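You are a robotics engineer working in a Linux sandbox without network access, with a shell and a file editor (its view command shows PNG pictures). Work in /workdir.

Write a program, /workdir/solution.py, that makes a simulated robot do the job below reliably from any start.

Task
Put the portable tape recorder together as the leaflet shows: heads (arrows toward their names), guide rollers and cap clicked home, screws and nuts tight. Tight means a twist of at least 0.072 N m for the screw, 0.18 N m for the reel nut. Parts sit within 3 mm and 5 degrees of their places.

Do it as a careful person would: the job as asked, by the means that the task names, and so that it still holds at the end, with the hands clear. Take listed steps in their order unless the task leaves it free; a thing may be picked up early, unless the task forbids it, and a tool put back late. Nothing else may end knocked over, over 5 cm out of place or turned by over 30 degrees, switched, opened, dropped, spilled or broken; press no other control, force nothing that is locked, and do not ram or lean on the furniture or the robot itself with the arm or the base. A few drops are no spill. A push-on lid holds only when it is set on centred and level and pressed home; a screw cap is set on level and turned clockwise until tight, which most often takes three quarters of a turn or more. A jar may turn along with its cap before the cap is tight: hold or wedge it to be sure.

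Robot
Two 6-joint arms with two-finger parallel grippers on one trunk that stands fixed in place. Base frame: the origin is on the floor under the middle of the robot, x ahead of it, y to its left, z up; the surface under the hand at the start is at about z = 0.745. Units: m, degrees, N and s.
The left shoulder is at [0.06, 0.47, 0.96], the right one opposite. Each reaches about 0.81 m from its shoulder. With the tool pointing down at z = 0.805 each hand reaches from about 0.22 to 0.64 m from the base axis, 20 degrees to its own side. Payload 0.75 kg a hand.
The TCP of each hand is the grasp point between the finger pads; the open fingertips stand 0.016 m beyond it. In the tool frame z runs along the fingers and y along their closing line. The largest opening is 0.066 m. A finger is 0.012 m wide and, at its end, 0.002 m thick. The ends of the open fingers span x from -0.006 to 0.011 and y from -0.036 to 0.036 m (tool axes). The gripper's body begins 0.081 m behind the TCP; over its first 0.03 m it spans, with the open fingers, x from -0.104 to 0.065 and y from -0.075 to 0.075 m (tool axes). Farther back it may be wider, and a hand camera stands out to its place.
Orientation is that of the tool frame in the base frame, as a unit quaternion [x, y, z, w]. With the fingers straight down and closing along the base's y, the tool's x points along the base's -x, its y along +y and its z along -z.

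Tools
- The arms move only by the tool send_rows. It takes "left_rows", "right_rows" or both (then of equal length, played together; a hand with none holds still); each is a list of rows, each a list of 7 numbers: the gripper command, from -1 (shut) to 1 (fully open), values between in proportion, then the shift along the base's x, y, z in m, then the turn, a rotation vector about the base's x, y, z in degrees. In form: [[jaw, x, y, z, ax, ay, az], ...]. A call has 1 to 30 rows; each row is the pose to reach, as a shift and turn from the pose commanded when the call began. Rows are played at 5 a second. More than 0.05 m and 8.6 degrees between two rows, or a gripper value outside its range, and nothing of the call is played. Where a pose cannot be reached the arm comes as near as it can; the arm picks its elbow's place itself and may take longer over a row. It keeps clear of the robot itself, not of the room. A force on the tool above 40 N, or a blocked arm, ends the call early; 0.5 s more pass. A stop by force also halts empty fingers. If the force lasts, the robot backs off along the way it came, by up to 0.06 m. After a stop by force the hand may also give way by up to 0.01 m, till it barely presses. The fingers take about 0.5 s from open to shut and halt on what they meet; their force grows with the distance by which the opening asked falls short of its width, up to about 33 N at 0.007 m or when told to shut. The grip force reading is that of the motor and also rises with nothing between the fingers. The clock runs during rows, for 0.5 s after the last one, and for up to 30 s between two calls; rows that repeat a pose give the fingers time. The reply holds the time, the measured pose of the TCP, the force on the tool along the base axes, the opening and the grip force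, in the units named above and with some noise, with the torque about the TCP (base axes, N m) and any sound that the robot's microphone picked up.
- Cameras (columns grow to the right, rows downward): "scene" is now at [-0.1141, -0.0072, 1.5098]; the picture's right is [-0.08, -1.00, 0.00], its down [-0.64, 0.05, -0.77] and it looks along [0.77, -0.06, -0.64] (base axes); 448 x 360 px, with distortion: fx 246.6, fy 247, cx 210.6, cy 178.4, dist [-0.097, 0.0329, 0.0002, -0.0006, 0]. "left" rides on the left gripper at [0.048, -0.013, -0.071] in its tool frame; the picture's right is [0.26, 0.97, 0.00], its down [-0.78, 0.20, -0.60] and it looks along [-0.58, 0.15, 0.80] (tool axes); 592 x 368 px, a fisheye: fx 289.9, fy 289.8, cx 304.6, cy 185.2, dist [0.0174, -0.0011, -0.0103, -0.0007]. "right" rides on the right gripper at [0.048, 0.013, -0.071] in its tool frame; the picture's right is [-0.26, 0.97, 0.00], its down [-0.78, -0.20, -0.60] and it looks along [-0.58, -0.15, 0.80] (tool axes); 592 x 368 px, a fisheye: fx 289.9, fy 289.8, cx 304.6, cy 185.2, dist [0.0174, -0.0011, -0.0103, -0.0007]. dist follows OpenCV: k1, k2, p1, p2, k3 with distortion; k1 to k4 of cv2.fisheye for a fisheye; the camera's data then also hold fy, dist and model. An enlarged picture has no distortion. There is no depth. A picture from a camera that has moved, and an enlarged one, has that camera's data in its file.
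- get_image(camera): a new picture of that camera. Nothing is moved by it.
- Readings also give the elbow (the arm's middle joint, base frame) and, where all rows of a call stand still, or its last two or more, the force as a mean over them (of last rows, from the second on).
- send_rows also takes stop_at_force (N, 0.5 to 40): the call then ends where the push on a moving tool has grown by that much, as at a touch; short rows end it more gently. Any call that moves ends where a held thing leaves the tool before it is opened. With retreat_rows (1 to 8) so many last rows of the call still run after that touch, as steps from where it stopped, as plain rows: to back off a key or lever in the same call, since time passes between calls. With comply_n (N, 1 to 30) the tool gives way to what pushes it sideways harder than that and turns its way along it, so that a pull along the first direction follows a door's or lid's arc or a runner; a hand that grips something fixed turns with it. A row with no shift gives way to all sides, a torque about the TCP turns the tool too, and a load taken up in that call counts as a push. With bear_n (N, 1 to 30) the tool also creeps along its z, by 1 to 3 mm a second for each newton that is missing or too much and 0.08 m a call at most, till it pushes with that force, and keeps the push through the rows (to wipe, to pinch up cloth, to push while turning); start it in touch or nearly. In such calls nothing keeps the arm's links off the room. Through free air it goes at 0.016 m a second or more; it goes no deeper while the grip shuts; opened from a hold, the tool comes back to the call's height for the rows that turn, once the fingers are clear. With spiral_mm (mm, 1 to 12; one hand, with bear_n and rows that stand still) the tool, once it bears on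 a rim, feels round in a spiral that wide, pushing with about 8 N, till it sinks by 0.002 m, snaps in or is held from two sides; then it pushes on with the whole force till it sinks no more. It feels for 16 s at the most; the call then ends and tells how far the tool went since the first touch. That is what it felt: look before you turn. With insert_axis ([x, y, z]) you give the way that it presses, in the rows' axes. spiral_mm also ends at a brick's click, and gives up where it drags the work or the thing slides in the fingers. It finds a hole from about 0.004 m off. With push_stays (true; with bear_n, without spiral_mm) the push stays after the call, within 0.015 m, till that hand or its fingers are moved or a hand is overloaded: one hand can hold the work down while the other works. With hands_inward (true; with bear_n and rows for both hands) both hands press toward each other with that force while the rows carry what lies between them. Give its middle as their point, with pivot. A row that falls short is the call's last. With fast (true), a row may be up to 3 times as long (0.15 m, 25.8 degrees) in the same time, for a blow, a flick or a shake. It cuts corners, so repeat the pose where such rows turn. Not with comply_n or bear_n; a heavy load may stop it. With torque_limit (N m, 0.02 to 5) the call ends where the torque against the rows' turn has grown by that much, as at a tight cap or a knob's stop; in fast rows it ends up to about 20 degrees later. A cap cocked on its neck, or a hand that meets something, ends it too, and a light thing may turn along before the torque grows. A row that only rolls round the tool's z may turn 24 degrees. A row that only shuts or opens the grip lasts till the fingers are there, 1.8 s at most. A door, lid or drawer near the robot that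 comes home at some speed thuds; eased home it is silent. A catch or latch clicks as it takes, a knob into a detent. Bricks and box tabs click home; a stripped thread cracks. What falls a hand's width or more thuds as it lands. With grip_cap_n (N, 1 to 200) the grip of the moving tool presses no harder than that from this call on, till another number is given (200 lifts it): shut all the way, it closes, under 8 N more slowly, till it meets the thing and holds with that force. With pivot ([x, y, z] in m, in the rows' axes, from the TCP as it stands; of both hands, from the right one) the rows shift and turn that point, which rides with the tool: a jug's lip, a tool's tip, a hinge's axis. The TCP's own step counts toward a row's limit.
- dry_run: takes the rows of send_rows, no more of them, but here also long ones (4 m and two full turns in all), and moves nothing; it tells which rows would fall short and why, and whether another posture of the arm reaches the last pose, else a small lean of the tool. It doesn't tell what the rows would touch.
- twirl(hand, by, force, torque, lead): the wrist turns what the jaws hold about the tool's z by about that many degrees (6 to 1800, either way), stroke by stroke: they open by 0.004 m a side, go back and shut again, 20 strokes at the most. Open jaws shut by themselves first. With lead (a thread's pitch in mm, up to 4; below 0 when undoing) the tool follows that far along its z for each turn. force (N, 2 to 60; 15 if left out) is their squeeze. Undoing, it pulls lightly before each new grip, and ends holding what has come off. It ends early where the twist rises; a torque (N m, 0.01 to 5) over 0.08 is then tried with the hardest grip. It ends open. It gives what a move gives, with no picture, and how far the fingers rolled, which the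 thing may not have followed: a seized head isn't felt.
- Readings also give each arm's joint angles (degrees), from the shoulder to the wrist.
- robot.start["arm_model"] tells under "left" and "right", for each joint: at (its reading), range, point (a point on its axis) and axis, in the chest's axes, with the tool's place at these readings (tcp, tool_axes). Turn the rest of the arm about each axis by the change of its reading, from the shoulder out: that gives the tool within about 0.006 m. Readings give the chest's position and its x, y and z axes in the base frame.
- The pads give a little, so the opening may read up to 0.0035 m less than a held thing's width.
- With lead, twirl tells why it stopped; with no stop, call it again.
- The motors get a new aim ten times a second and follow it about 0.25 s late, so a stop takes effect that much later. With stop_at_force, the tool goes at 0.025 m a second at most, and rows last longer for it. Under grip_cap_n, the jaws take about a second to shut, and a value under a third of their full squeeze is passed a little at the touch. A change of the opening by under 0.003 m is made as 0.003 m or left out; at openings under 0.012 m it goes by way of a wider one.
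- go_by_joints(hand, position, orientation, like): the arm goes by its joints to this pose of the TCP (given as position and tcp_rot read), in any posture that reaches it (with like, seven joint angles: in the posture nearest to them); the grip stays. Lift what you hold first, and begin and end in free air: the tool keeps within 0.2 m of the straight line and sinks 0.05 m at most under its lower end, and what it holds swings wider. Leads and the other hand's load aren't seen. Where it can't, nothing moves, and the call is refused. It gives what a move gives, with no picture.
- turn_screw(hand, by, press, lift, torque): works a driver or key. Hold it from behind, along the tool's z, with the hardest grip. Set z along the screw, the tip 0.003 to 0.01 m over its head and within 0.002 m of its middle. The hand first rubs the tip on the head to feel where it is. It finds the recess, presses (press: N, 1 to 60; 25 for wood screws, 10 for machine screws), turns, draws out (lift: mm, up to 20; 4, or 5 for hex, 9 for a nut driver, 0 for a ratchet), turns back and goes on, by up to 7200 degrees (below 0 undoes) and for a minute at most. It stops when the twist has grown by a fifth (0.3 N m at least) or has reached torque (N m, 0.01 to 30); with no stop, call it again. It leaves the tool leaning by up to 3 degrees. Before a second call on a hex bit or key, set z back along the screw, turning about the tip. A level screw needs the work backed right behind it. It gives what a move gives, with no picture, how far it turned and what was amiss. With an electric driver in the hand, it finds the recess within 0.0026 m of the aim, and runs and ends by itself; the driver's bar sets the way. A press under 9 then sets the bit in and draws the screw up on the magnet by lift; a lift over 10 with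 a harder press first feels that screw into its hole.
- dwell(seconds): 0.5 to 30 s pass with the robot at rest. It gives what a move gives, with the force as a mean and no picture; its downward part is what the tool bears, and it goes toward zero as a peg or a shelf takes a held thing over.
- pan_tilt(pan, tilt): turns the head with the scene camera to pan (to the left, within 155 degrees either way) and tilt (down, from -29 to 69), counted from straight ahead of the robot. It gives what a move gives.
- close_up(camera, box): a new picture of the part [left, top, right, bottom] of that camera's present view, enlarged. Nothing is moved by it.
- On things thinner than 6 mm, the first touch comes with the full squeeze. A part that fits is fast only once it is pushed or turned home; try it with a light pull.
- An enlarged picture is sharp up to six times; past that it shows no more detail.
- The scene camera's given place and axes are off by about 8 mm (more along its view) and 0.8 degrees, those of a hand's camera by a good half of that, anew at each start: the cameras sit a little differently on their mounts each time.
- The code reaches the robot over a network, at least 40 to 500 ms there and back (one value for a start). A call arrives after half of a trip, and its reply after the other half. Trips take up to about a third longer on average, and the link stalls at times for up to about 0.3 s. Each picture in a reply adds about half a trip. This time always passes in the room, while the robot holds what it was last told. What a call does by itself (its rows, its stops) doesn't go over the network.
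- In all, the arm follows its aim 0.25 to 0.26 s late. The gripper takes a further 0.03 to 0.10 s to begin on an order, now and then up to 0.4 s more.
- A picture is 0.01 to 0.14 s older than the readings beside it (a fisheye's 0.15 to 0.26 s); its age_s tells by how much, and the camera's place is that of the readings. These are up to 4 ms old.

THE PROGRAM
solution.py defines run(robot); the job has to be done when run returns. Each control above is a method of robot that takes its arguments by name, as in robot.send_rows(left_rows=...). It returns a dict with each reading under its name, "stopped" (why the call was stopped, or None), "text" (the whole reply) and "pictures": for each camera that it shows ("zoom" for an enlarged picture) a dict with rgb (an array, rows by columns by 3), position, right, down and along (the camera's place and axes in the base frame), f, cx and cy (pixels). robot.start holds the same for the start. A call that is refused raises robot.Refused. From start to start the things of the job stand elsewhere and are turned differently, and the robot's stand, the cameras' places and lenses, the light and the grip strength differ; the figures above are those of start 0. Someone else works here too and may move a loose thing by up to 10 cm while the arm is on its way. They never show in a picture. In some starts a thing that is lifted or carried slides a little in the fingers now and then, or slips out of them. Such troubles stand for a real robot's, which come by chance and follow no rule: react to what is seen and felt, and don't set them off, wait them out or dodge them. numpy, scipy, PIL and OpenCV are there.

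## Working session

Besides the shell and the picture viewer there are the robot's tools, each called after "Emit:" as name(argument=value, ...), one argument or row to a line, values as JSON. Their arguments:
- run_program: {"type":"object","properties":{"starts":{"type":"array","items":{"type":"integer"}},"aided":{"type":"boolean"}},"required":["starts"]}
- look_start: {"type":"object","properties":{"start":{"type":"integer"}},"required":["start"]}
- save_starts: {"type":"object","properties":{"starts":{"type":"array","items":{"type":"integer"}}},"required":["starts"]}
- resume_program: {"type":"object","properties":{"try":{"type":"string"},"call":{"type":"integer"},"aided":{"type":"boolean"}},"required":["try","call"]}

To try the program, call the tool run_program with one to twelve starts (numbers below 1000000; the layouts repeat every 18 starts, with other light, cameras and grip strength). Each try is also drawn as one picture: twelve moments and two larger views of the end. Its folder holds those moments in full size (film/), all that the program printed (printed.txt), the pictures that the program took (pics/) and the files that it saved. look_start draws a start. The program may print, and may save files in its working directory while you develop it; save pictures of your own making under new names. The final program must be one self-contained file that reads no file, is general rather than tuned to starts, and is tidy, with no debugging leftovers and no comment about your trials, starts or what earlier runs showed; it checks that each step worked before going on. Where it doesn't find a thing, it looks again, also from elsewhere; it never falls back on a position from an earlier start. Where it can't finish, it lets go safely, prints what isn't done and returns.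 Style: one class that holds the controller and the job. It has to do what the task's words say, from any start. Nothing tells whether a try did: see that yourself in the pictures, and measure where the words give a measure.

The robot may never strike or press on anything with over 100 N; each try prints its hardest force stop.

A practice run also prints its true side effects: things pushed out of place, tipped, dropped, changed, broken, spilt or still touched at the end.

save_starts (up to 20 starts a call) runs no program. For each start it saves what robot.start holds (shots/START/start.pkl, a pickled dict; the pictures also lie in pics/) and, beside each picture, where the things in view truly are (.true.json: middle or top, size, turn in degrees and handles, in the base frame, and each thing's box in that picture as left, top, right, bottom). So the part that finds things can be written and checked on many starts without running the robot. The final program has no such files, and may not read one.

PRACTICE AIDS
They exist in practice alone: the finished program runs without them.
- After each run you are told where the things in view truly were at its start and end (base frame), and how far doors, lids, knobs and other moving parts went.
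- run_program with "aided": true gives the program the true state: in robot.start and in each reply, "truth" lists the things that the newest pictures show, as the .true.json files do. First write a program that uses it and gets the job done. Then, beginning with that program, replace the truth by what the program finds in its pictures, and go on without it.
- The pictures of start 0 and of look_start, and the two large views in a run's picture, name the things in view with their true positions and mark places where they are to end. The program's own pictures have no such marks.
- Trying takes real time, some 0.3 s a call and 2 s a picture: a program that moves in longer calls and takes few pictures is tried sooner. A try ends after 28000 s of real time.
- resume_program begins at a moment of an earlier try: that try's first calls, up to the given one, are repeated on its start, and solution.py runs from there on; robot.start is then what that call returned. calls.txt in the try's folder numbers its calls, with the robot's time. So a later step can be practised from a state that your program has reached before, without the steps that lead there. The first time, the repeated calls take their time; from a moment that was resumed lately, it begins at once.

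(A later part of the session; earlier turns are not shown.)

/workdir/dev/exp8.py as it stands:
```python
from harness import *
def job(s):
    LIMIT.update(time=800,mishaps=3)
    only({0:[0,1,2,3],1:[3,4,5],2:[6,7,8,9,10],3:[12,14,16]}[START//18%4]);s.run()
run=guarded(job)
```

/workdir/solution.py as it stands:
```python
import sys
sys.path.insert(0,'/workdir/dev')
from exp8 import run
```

```bash
cd /workdir/runs; awk '/===== screw 4 finish/,0' 026_start19/log.txt | cut -c1-170 | head -90; awk '/===== reel nut 16 finish/,0' 026_start62/log.txt | cut -c1-170 | head -70
```

```text
   322 ===== screw 4 finish
   322 state at call 215
   322 STROKE left -130 cost 1.84 tilt 24.96
   329 look left -> v026
   329   rec True 0.82 261 [-0.4  0.2  0.8 -0.3 -0.4  0.2]
   329   MEASURE screw True 0.66 [-0.1 -0.1  3.6] yaw -0.18 tilt 0.21 truth [(np.float64(4.5), 137.0, 0)]
   337   settle 7 calls, miss [-0.  -0.2 -1.1] of 0.8 Fz -1.8
   339   settle 2 calls, miss [-0.3  0.5 -1.1] of 0.7 Fz 2.0
   340   grip 0 -> 7.9 32.8
   342     wind 0.076 0.036 lag [ 0.3 -2.1 -0.  -0.5 -0.3  0.6] gap 7.9 h 3.31 F [ 5. -6. -1.]
   345     wind 0.047 -0.024 lag [ 0.19 -0.3  -0.76 -0.05  0.1   0.35] gap 7.9 h 3.31 F [-6.  5.  2.]
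   350   settle 0 calls, miss [-0.1  0.4  1.1] of 1.2 Fz 0.4
   351   grip 0 -> 7.9 33.1
   353     wind 0.065 0.004 lag [ 0.3 -1.8  0.  -0.6 -0.4  0.8] gap 7.9 h 3.02 F [ 4. -4.  0.]
   356     wind 0.073 0.055 lag [ 0.2 -0.  -1.2  0.   0.4  0.2] gap 7.9 h 3.02 F [-6.  4.  3.]
   362   settle 1 calls, miss [ 0.6 -0.5  0.4] of 1.2 Fz -0.3
   363   grip 0 -> 7.9 33.0
   365     wind 0.073 0.018 lag [ 0.2 -2.   0.4 -0.3 -0.6  0.4] gap 7.9 h 2.73 F [ 5. -5. -0.]
   368     wind 0.049 -0.036 lag [ 0.2  0.  -1.4  0.2  0.7  0.2] gap 7.9 h 2.73 F [-5.  3.  2.]
   374 look left -> v027
   374   rec True 0.77 286 [ 0.3 -0.4  0.7 -0.1 -0.4 -0.1]
   374   MEASURE screw True 0.57 [-0.  -0.   2.6] yaw -0.2 tilt 0.05 truth [(np.float64(3.5), 104.0, 0)]
   375   settle 1 calls, miss [-0.1 -0.7  0.1] of 1.2 Fz -1.1
   376   grip 0 -> 7.9 32.9
   379     wind 0.028 -0.033 lag [ 0.4 -1.9 -0.3 -0.6 -0.2  0.8] gap 7.9 h 2.27 F [ 4. -6. -1.]
   381     wind 0.095 0.047 lag [ 0.3  0.1 -1.5  0.   0.7  0.3] gap 7.9 h 2.27 F [-6.  4.  3.]
   387   settle 1 calls, miss [ 0.3 -0.   1.4] of 1.2 Fz 0.1
   388   grip 0 -> 7.9 33.0
   391     wind 0.073 0.011 lag [ 0.3 -1.9 -0.  -0.4 -0.4  0.5] gap 7.9 h 1.98 F [ 4. -4.  1.]
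   393     wind 0.083 0.038 lag [ 0.4  0.  -1.  -0.   0.2  0.4] gap 7.9 h 1.98 F [-8.  6.  5.]
   399   settle 1 calls, miss [ 0.5 -0.2  0.3] of 1.2 Fz 0.3
   400   grip 0 -> 7.9 32.6
   403     wind 0.027 -0.032 lag [ 0.3 -1.9  0.  -0.6 -0.   0.8] gap 7.9 h 1.69 F [ 4. -5.  0.]
   405     wind 0.092 0.038 lag [ 0.2 -0.2 -1.1  0.2  0.5  0.1] gap 7.9 h 1.69 F [-6.  4.  2.]
   411 look left -> v028
   411   rec True 0.77 289 [-0.  -0.2  0.3  0.  -0.1 -0.1]
   411   MEASURE screw True 0.66 [-0.   0.   1.5] yaw 0.0 tilt 0.67 truth [(np.float64(2.5), 71.0, 0)]
   412   settle 1 calls, miss [ 0.3 -0.1  0.7] of 1.2 Fz 0.7
   414   grip 0 -> 7.9 33.0
   416     wind 0.063 0.011 lag [ 0.2 -1.9 -0.2 -0.1 -0.3  0.3] gap 7.9 h 1.22 F [ 4. -4. -1.]
   419     wind 0.066 0.026 lag [ 0.2  0.1 -1.5  0.1  0.6  0.2] gap 7.9 h 1.22 F [-8.  5.  4.]
   424   settle 1 calls, miss [ 0.7 -0.2  1.8] of 1.2 Fz 0.7
   426   grip 0 -> 7.6 32.8
   428     wind 0.025 -0.022 lag [ 0.2 -1.7 -0.2 -0.4 -0.1  0.4] gap 7.9 h 0.93 F [ 4. -4.  2.]
   431     wind 0.086 0.036 lag [ 0.1  0.1 -1.1  0.1  0.3  0.2] gap 7.9 h 0.93 F [-6.  4.  5.]
   439   settle 4 calls, miss [-0.7 -0.3  0.3] of 1.2 Fz 2.0
   440   grip 0 -> 7.9 33.2
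   443     wind 0.058 -0.006 lag [ 0.3 -1.7  0.1 -0.4 -0.1  0.7] gap 7.9 h 0.64 F [ 7. -6.  1.]
   445     wind 0.094 0.008 lag [ 0.2 -0.  -1.1 -0.2  0.8  0.6] gap 7.9 h 0.64 F [-4.  2.  2.]
   451 look left -> v029
   451   rec True 0.79 285 [-0.1 -0.1  0.4  0.  -0.1 -0. ]
   451   MEASURE screw True 0.66 [0.  0.1 0.7] yaw 0.32 tilt 0.88 truth [(np.float64(1.5), 45.0, 0)]
   452   settle 1 calls, miss [-0.1 -0.2  0.5] of 1.2 Fz 0.2
   454   grip 0 -> 7.9 33.8
   456     wind 0.057 0.015 lag [ 0.3 -1.8 -0.  -0.3 -0.2  0.6] gap 7.9 h 0.39 F [ 4. -5.  1.]
   459     wind 0.103 0.069 lag [ 0.4  0.1 -1.4  0.   0.7  0.2] gap 7.9 h 0.39 F [-7.  4.  4.]
   466   settle 3 calls, miss [-0.2 -1.1  1. ] of 1.2 Fz 1.9
   468   grip 0 -> 7.9 32.9
   470     wind 0.046 0.020 lag [ 0.4 -1.9  0.1 -0.1 -0.4  0.5] gap 7.9 h 0.1 F [ 3. -3. -0.]
   473     wind 0.079 0.035 lag [ 0.3  0.1 -1.   0.3  0.3  0.4] gap 7.9 h 0.1 F [-7.  6.  6.]
   478   settle 0 calls, miss [-0.   1.2  1.1] of 1.2 Fz 0.8
   479   grip 0 -> 7.9 33.0
   481     wind 0.050 -0.018 lag [ 0.5 -1.8  0.1 -0.5 -0.2  0.8] gap 7.9 h 0.0 F [ 6. -6. -0.]
   484     wind 0.072 0.007 lag [ 0.5  0.2 -1.4 -0.   0.8  0.5] gap 7.9 h 0.0 F [-7.  3.  5.]
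   489 look left -> v030
   489   rec True 0.78 285 [ 0.1 -0.1  0.2  0.  -0.1 -0.1]
   489   MEASURE screw True 0.59 [ 0.1  0.1 -0.3] yaw 0.43 tilt 0.45 truth [(np.float64(0.5), 14.0, 0)]
   501   settle 12 calls, miss [-0.5 -1.1  1.2] of 1.2 Fz 7.5
   502   grip 0 -> 7.6 32.4
   505     wind 0.029 -0.025 lag [ 0.3 -1.6  0.4 -0.7 -0.   0.8] gap 7.6 h -0.28 F [ 7. -6.  0.]
   507     wind 0.096 0.027 lag [ 0.06  0.33 -0.66 -0.    0.51  0.41] gap 7.6 h -0.28 F [-5.  4.  6.]
   517   settle 5 calls, miss [ 0.4 -1.   1.4] of 1.2 Fz 5.1
   518   grip 0 -> 7.9 32.9
   521     wind 0.024 -0.022 lag [ 0.9 -1.6  0.  -0.3  0.7  0.7] gap 7.9 h -0.28 F [ 7. -9. -0.]
   523     wind 0.123 0.055 lag [ 0.66  0.52 -0.82  0.52  0.74  0.53] gap 7.9 h -0.28 F [-6.  3.  7.]
   541   settle 13 calls, miss [0.3 1.  1.2] of 1.2 Fz 5.8
   542   grip 0 -> 7.9 32.9
   544     wind 0.057 -0.003 lag [ 0.7 -1.8 -0.2 -0.3 -0.7  0.5] gap 7.9 h -0.28 F [ 0. -2.  2.]
   547     wind 0.143 0.079 lag [ 0.37  0.31 -0.6   0.06 -0.48  0.52] gap 7.9 h -0.28 F [-10.   8.  10.]
   553 look left -> v031
   553   rec True 0.78 280 [ 0.1  0.   0.3  0.  -0.1 -0. ]
   553   MEASURE screw True 0.52 [ 0.1  0.  -1. ] yaw 0.05 tilt 0.5 truth [(np.float64(-0.5), -15.0, 0)]
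   564   settle 12 calls, miss [-1.  -1.4  2. ] of 1.2 Fz 6.4
   566   grip 0 -> 7.6 33.1
   568     wind 0.026 -0.019 lag [-0.5 -1.4 -0.1 -0.6 -0.6  0.7] gap 7.6 h -1.05 F [2. 0. 5.]
   571     wind 0.143 0.071 lag [-0.76  0.58 -0.87 -0.16 -0.15  0.32] gap 7.6 h -1.05 F [-8.  8.  9.]
   587   settle 12 calls, miss [-0.7 -1.1  1.7] of 1.2 Fz 7.9
   588   grip 0 -> 7.3 33.2
   590     wind 0.160 0.107 lag [ 0.2 -1.5  0.1 -0.6  0.3  0.8] gap 7.6 h -1.05 F [ 6. -6.  1.]
   593     wind 0.167 0.103 lag [-0.13  0.69 -0.77  0.05  0.75  0.68] gap 7.6 h -1.05 F [-4.  2.  8.]
   279 ===== reel nut 16 finish
   279 state at call 205
   279 STROKE right -80 cost 3.66 tilt 44.95
   285 look right -> v023
   285   rec True 0.57 0.57 0.57 361 [ 0.5 -0.1 -0.1 -0.2 -0.3  0. ]
   285   MEASURE reel nut True 0.79 [ 0.3 -0.4  5.6] yaw 1.39 tilt 1.67 truth []
   288   settle 2 calls, miss [-0.6  0.2 -0.1] of 0.8 Fz 1.6
   289   settle 1 calls, miss [-0.5  0.   0.2] of 0.7 Fz 0.8
   290   grip 0 -> 25.3 33.5
   292     wind 0.054 -0.055 lag [ 0.4 -2.7 -0.3 -1.2 -0.4  1.1] gap 25.3 h 5.33 F [11.  7. -4.]
   294     wind 0.083 -0.157 lag [ 0.4  0.3 -1.9 -0.   1.4 -0.4] gap 25.3 h 5.33 F [-1. -2.  1.]
   298   settle 1 calls, miss [0.2 0.1 0.6] of 1.2 Fz 1.4
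   299   grip 0 -> 25.5 32.8
   301     wind 0.052 -0.057 lag [ 0.4 -2.5 -0.3 -0.6 -0.2  0.4] gap 25.3 h 5.11 F [12.  8. -5.]
   303     wind 0.109 -0.078 lag [ 0.5  0.2 -1.3 -0.1  0.9  0. ] gap 25.3 h 5.11 F [-3. -6.  3.]
   308   settle 2 calls, miss [ 0.5 -0.2 -0.4] of 1.2 Fz 1.3
   309   grip 0 -> 25.8 32.9
   311     wind 0.055 0.009 lag [ 0.3 -2.5  0.2 -1.1 -0.5  0.9] gap 25.8 h 4.89 F [12.  7. -3.]
   313     wind 0.148 -0.041 lag [ 0.4  0.  -1.3 -0.1  1.1  0.2] gap 25.8 h 4.89 F [-2. -5.  2.]
   317 look right -> v024
   317   rec True 0.62 0.62 0.63 311 [-0.1 -0.3  0.2  0.1  0.1 -0. ]
   317   MEASURE reel nut True 0.81 [ 0.3 -0.4  5.1] yaw -2.1 tilt 1.12 truth []
   319   settle 1 calls, miss [1.  0.3 0.8] of 1.2 Fz 1.2
   320   grip 0 -> 25.8 32.6
   322     wind 0.053 -0.084 lag [ 0.2 -2.4 -0.2 -0.6  0.2  0.4] gap 25.8 h 4.87 F [11.  7. -4.]
   324     wind 0.091 -0.093 lag [ 0.4  0.2 -1.3  0.2  0.9  0.1] gap 25.3 h 4.87 F [-4. -6.  4.]
   328   settle 1 calls, miss [ 0.2 -0.2  1.3] of 1.2 Fz 1.0
   329   grip 0 -> 25.3 33.5
   331     wind 0.083 -0.128 lag [ 0.4 -2.6  0.1 -0.2 -1.1 -0.1] gap 25.3 h 4.64 F [ 5.  1. -2.]
   333     wind 0.104 -0.073 lag [ 0.4  0.6 -2.1  0.6  1.2 -0.7] gap 25.3 h 4.64 F [-2. -4.  4.]
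   338   settle 2 calls, miss [ 0.1 -0.3 -0.2] of 1.2 Fz 0.2
   340   grip 0 -> 25.5 32.7
   342     wind 0.018 -0.138 lag [ 0.2 -2.4  0.  -1.1  0.   0.8] gap 25.5 h 4.42 F [10.  7. -3.]
   343     wind 0.080 -0.007 lag [ 0.29 -0.2  -0.63 -0.06  0.41  0.18] gap 25.5 h 4.42 F [-3. -4.  3.]
   348 look right -> v025
   348   rec True 0.62 0.64 0.63 323 [ 0.   0.1 -0.3  0.   0.  -0. ]
   348   MEASURE reel nut True 0.84 [ 0.4 -0.4  4.2] yaw 1.74 tilt 1.03 truth []
   350   settle 2 calls, miss [-0.1 -0.2 -1.3] of 1.2 Fz 0.1
   352   grip 0 -> 25.8 33.2
   353     wind 0.052 -0.105 lag [ 0.3 -2.8 -0.  -0.4 -0.6  0. ] gap 25.8 h 4.02 F [10.  6. -3.]
   355     wind 0.045 -0.126 lag [ 0.4 -0.1 -1.4 -0.2  0.9  0.1] gap 25.8 h 4.02 F [-3. -5.  2.]
   360   settle 2 calls, miss [0.5 0.2 1.4] of 1.2 Fz 2.1
   362   grip 0 -> 25.3 32.9
   363     wind 0.073 -0.107 lag [ 0.4 -2.5 -0.1 -1.2 -0.1  1.2] gap 25.3 h 3.8 F [14. 10. -6.]
   365     wind 0.115 -0.163 lag [ 0.3  0.2 -1.2  0.2  1.  -0.5] gap 25.3 h 3.8 F [-4. -4.  5.]
   370   settle 1 calls, miss [0.1 0.1 0.3] of 1.2 Fz 0.9
   371   grip 0 -> 25.3 33.5
   372     wind 0.040 -0.119 lag [ 0.4 -2.5  0.2 -0.8 -0.5  0.5] gap 25.5 h 3.57 F [10.  7. -4.]
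   374     wind 0.109 -0.105 lag [ 0.6  0.2 -1.6  0.5  1.3 -0.6] gap 25.3 h 3.57 F [ 1. -4.  1.]
   379 look right -> v026
   379   rec True 0.61 0.61 0.61 302 [ 0.  -0.1  0.1  0.   0.  -0. ]
   379   MEASURE reel nut True 0.82 [ 0.4 -0.4  3.7] yaw -3.34 tilt 1.11 truth []
   381   settle 1 calls, miss [-0.3  0.8  0.2] of 1.2 Fz 0.7
   382   grip 0 -> 25.8 33.3
   384     wind 0.041 -0.104 lag [ 0.5 -2.6  0.2 -1.6 -0.7  1.5] gap 25.8 h 3.51 F [ 9.  6. -3.]
   385     wind 0.062 -0.133 lag [ 0.51 -0.13 -0.89 -0.5   0.54  0.57] gap 25.8 h 3.51 F [-4. -5.  3.]
   390   settle 2 calls, miss [ 0.7  0.4 -1.3] of 1.2 Fz 0.2
   392   grip 0 -> 25.5 33.1
   393     wind 0.015 -0.065 lag [ 0.2 -2.7  0.4 -0.3 -0.1  0. ] gap 25.5 h 3.29 F [14.  9. -5.]
   395     wind 0.144 -0.153 lag [ 0.45 -0.5  -0.65 -0.33  0.76  0.18] gap 25.3 h 3.29 F [-2. -3.  2.]
   400   settle 1 calls, miss [0.  0.3 1. ] of 1.2 Fz 0.3
   401   grip 0 -> 25.5 32.0
   403     wind 0.070 -0.091 lag [ 0.3 -2.6  0.5 -0.1 -1.1  0. ] gap 25.3 h 3.06 F [ 7.  4. -2.]
   404     wind 0.108 -0.124 lag [ 0.47 -0.16 -0.54 -0.58  0.23  0.47] gap 25.3 h 3.06 F [-5. -6.  4.]
   409 look right -> v027
   409   rec True 0.63 0.63 0.63 303 [ 0.2 -0.   0.1  0.  -0.  -0. ]
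   409   MEASURE reel nut True 0.82 [ 0.4 -0.4  3.1] yaw 0.05 tilt 1.11 truth []
   410   settle 1 calls, miss [ 0.4 -0.1  1.2] of 1.2 Fz 0.2
   412   grip 0 -> 25.8 32.5
   413     wind 0.077 -0.108 lag [ 0.4 -2.7  0.  -0.5 -1.1  0.1] gap 25.8 h 2.84 F [ 6.  4. -3.]
```

```bash
cd /workdir; ls; ls dev | tr '\n' ' '; ls /tmp/*leaf* dev/*leaf* runs/*/*leaf* 2>/dev/null | head; for d in runs/026*; do grep -h "grip 0 ->" $d/log.txt | awk '{s+=$6;n++} END{printf "%.1f ", s/n}'; done; echo; awk '/===== screw 4 finish/,0' runs/026_start19/log.txt | cut -c1-150 | sed -n 91,115p; ls runs/026_start19 | grep -v "^v\|^state" | tr '\n' ' '
```

```text
dev
pics
runs
shots
solution.py
start0
NOTES.md __pycache__ ba.py base.py build.py dbg.py exp1.py exp2.py exp3.py exp4.py exp5.py exp6.py exp7.py exp8.py exp_old.py fake.py fing.pkl full.py harness.py m.png m2.png main.py mkviews.py mont.py recviews.pkl recviews2.pkl scenes.png src sub.py t_arm.py t_col.py t_ctl.py t_dim.py t_fing.py t_grip.py t_held.py t_id.py t_id2.py t_id3.py t_lay.py t_ly.py t_mos.py t_one.py t_parts.py t_rec.py t_rec2.py t_seat.py t_seat2.py t_surv.py tf.py vis.py 33.1 33.1 33.0 32.9 33.0 33.0 33.0 33.1 33.2 33.6 33.0 
   595   grip 18 -> 18.5 0.6
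   597 look left -> v032
   597   rec True 0.73 144 [ 0.6  0.1 -0.8  0.2 -0.   0.1]
   597   MEASURE screw True 0.71 [-0.  -0.1 -0.6] yaw -0.03 tilt 0.54 truth [(np.float64(-0.5), 173.0, 0)]
   597 ===== screw 5 finish
   597 state at call 376
   597 STROKE right -120 cost 2.35 tilt 34.92
   611 look right -> v033
   611   rec True 0.78 194 [-1.   0.3  0.4  0.1 -0.1 -0.1]
   611   MEASURE screw True 0.65 [-0.   0.   4.3] yaw -0.03 tilt 2.29 truth [(np.float64(4.5), 174.0, 0)]
   621   settle 10 calls, miss [0.7 0.3 0.6] of 0.8 Fz -2.6
   631   settle 11 calls, miss [-0.3 -0.1  0.4] of 0.7 Fz 0.1
   632   grip 0 -> 7.9 33.2
   635     wind 0.019 -0.027 lag [ 0.4 -2.1  0.4 -0.7 -0.7  0.7] gap 7.9 h 4.03 F [ 5.  6. -1.]
   637     wind 0.102 0.025 lag [ 0.3  0.  -1.1  0.2  0.5  0.2] gap 7.9 h 4.03 F [-4. -6.  5.]
   643   settle 1 calls, miss [0.1 0.5 0.9] of 1.2 Fz 0.5
   644   grip 0 -> 7.9 32.7
   646     wind 0.082 0.017 lag [ 0.3 -2.   0.  -1.  -0.2  0.9] gap 7.9 h 3.77 F [ 6.  5. -1.]
   649     wind 0.139 0.074 lag [ 0.3  0.  -1.1 -0.   0.8  0.4] gap 7.9 h 3.77 F [-4. -6.  4.]
   655   settle 1 calls, miss [0.5 0.4 0.4] of 1.2 Fz 0.8
   656   grip 0 -> 7.9 33.0
   658     wind 0.018 -0.037 lag [ 0.2 -1.9  0.  -0.4  0.1  0.5] gap 7.9 h 3.5 F [ 5.  6. -0.]
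   661     wind 0.082 -0.040 lag [ 0.3  0.1 -1.4  0.2  0.9  0.3] gap 7.9 h 3.5 F [-1. -4.  3.]
   666 look right -> v034
   666   rec True 0.71 186 [ 0.   0.1  0.3  0.2 -0.2 -0.1]
calls.pkl calls.txt film film.png log.txt pics printed.txt solution.py awk: cmd. line:1: fatal: division by zero attempted
```

```bash
cd /workdir; ls pics | head; tail -5 runs/026_start19/calls.txt | cut -c1-300; cat runs/026_start19/printed.txt | tail -5 | cut -c1-400
```

```text
481 792.7 s send_rows
482 793.9 s send_rows
483 796.4 s send_rows
484 798.7 s send_rows
485 803.3 s send_rows
```

```bash
cd /workdir; ls runs | cut -d_ -f1 | uniq -c | tr '\n' ' '; ls runs/001_start0 runs/001_start0/pics | head -40 | tr '\n' ' '; grep -n "close_up\|pan_tilt" dev/exp1.py | head
```

```text
      1 002       1 003       1 004       1 005       3 006       4 007       3 008      12 009       4 010       2 011       1 012       1 013       1 014       1 015       1 016       1 017       1 018       4 019       1 020       8 021       1 022       1 023       1 024       1 025      12 026 ls: cannot access 'runs/001_start0': No such file or directory
ls: cannot access 'runs/001_start0/pics': No such file or directory
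```

View /workdir/start0/pics/000_scene.png

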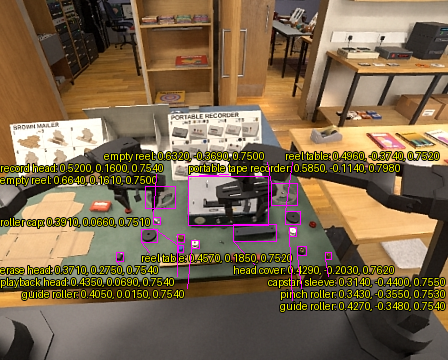

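```bash
cd /workdir; for d in runs/002* runs/003*; do echo $d; ls $d/pics | grep png | tr '\n' ' '; grep -n "close_up\|pan_tilt" $d/solution.py | head -5; done; ls /tmp/*.png | head -30
```

```text
runs/002_start1
000_left.png 000_right.png 000_scene.png runs/003_start0
000_left.png 000_right.png 000_scene.png 002_scene.png 003_zoom.png 004_zoom.png 005_zoom.png 006_zoom.png 007_zoom.png 008_zoom.png 009_zoom.png 010_zoom.png 011_zoom.png 12:        r=robot.close_up(camera='scene',box=box)
/tmp/m.png
/tmp/s0.png
/tmp/s1.png
/tmp/s2.png
/tmp/s3.png
/tmp/s3s.png
/tmp/s4.png
/tmp/s5.png
/tmp/s6.png
/tmp/s7.png
/tmp/s8.png
/tmp/s9.pnggrep: runs/002_start1/solution.py: No such file or directory
```

```bash
cd /workdir; cat runs/003_start0/solution.py | head -20; python3 -c "
import cv2,numpy as np
ims=[cv2.resize(cv2.imread(f'runs/003_start0/pics/{i:03d}_zoom.png'),(448,358)) for i in range(3,12)]
cv2.imwrite('/tmp/m.png',np.vstack([np.hstack(ims[i:i+3]) for i in (0,3,6)]))"
```

```text
import numpy as np
def run(robot):
    s=robot.start
    lp=np.array(s['left_position']); rp=np.array(s['right_position'])
    lt=np.array([0.25,0.5,1.0]); rt=np.array([0.25,-0.5,1.0])
    n=12
    r=robot.send_rows(left_rows=[[1,*((lt-lp)*(i+1)/n),0,0,0] for i in range(n)],right_rows=[[1,*((rt-rp)*(i+1)/n),0,0,0] for i in range(n)])
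    print(r['text']); print(r.keys(), r['pictures'].keys())
    r=robot.get_image(camera='scene')
    print(r['text'])
    for box in ([165,105,270,180],[165,105,220,145],[215,105,270,145],[165,138,220,178],[215,138,270,178],[180,165,280,245],[100,170,200,270],[250,170,350,270],[170,220,290,290]):
        r=robot.close_up(camera='scene',box=box)
        print(r['text']); print({k:(v if k!='rgb' else v.shape) for k,v in r['pictures']['zoom'].items()})
```

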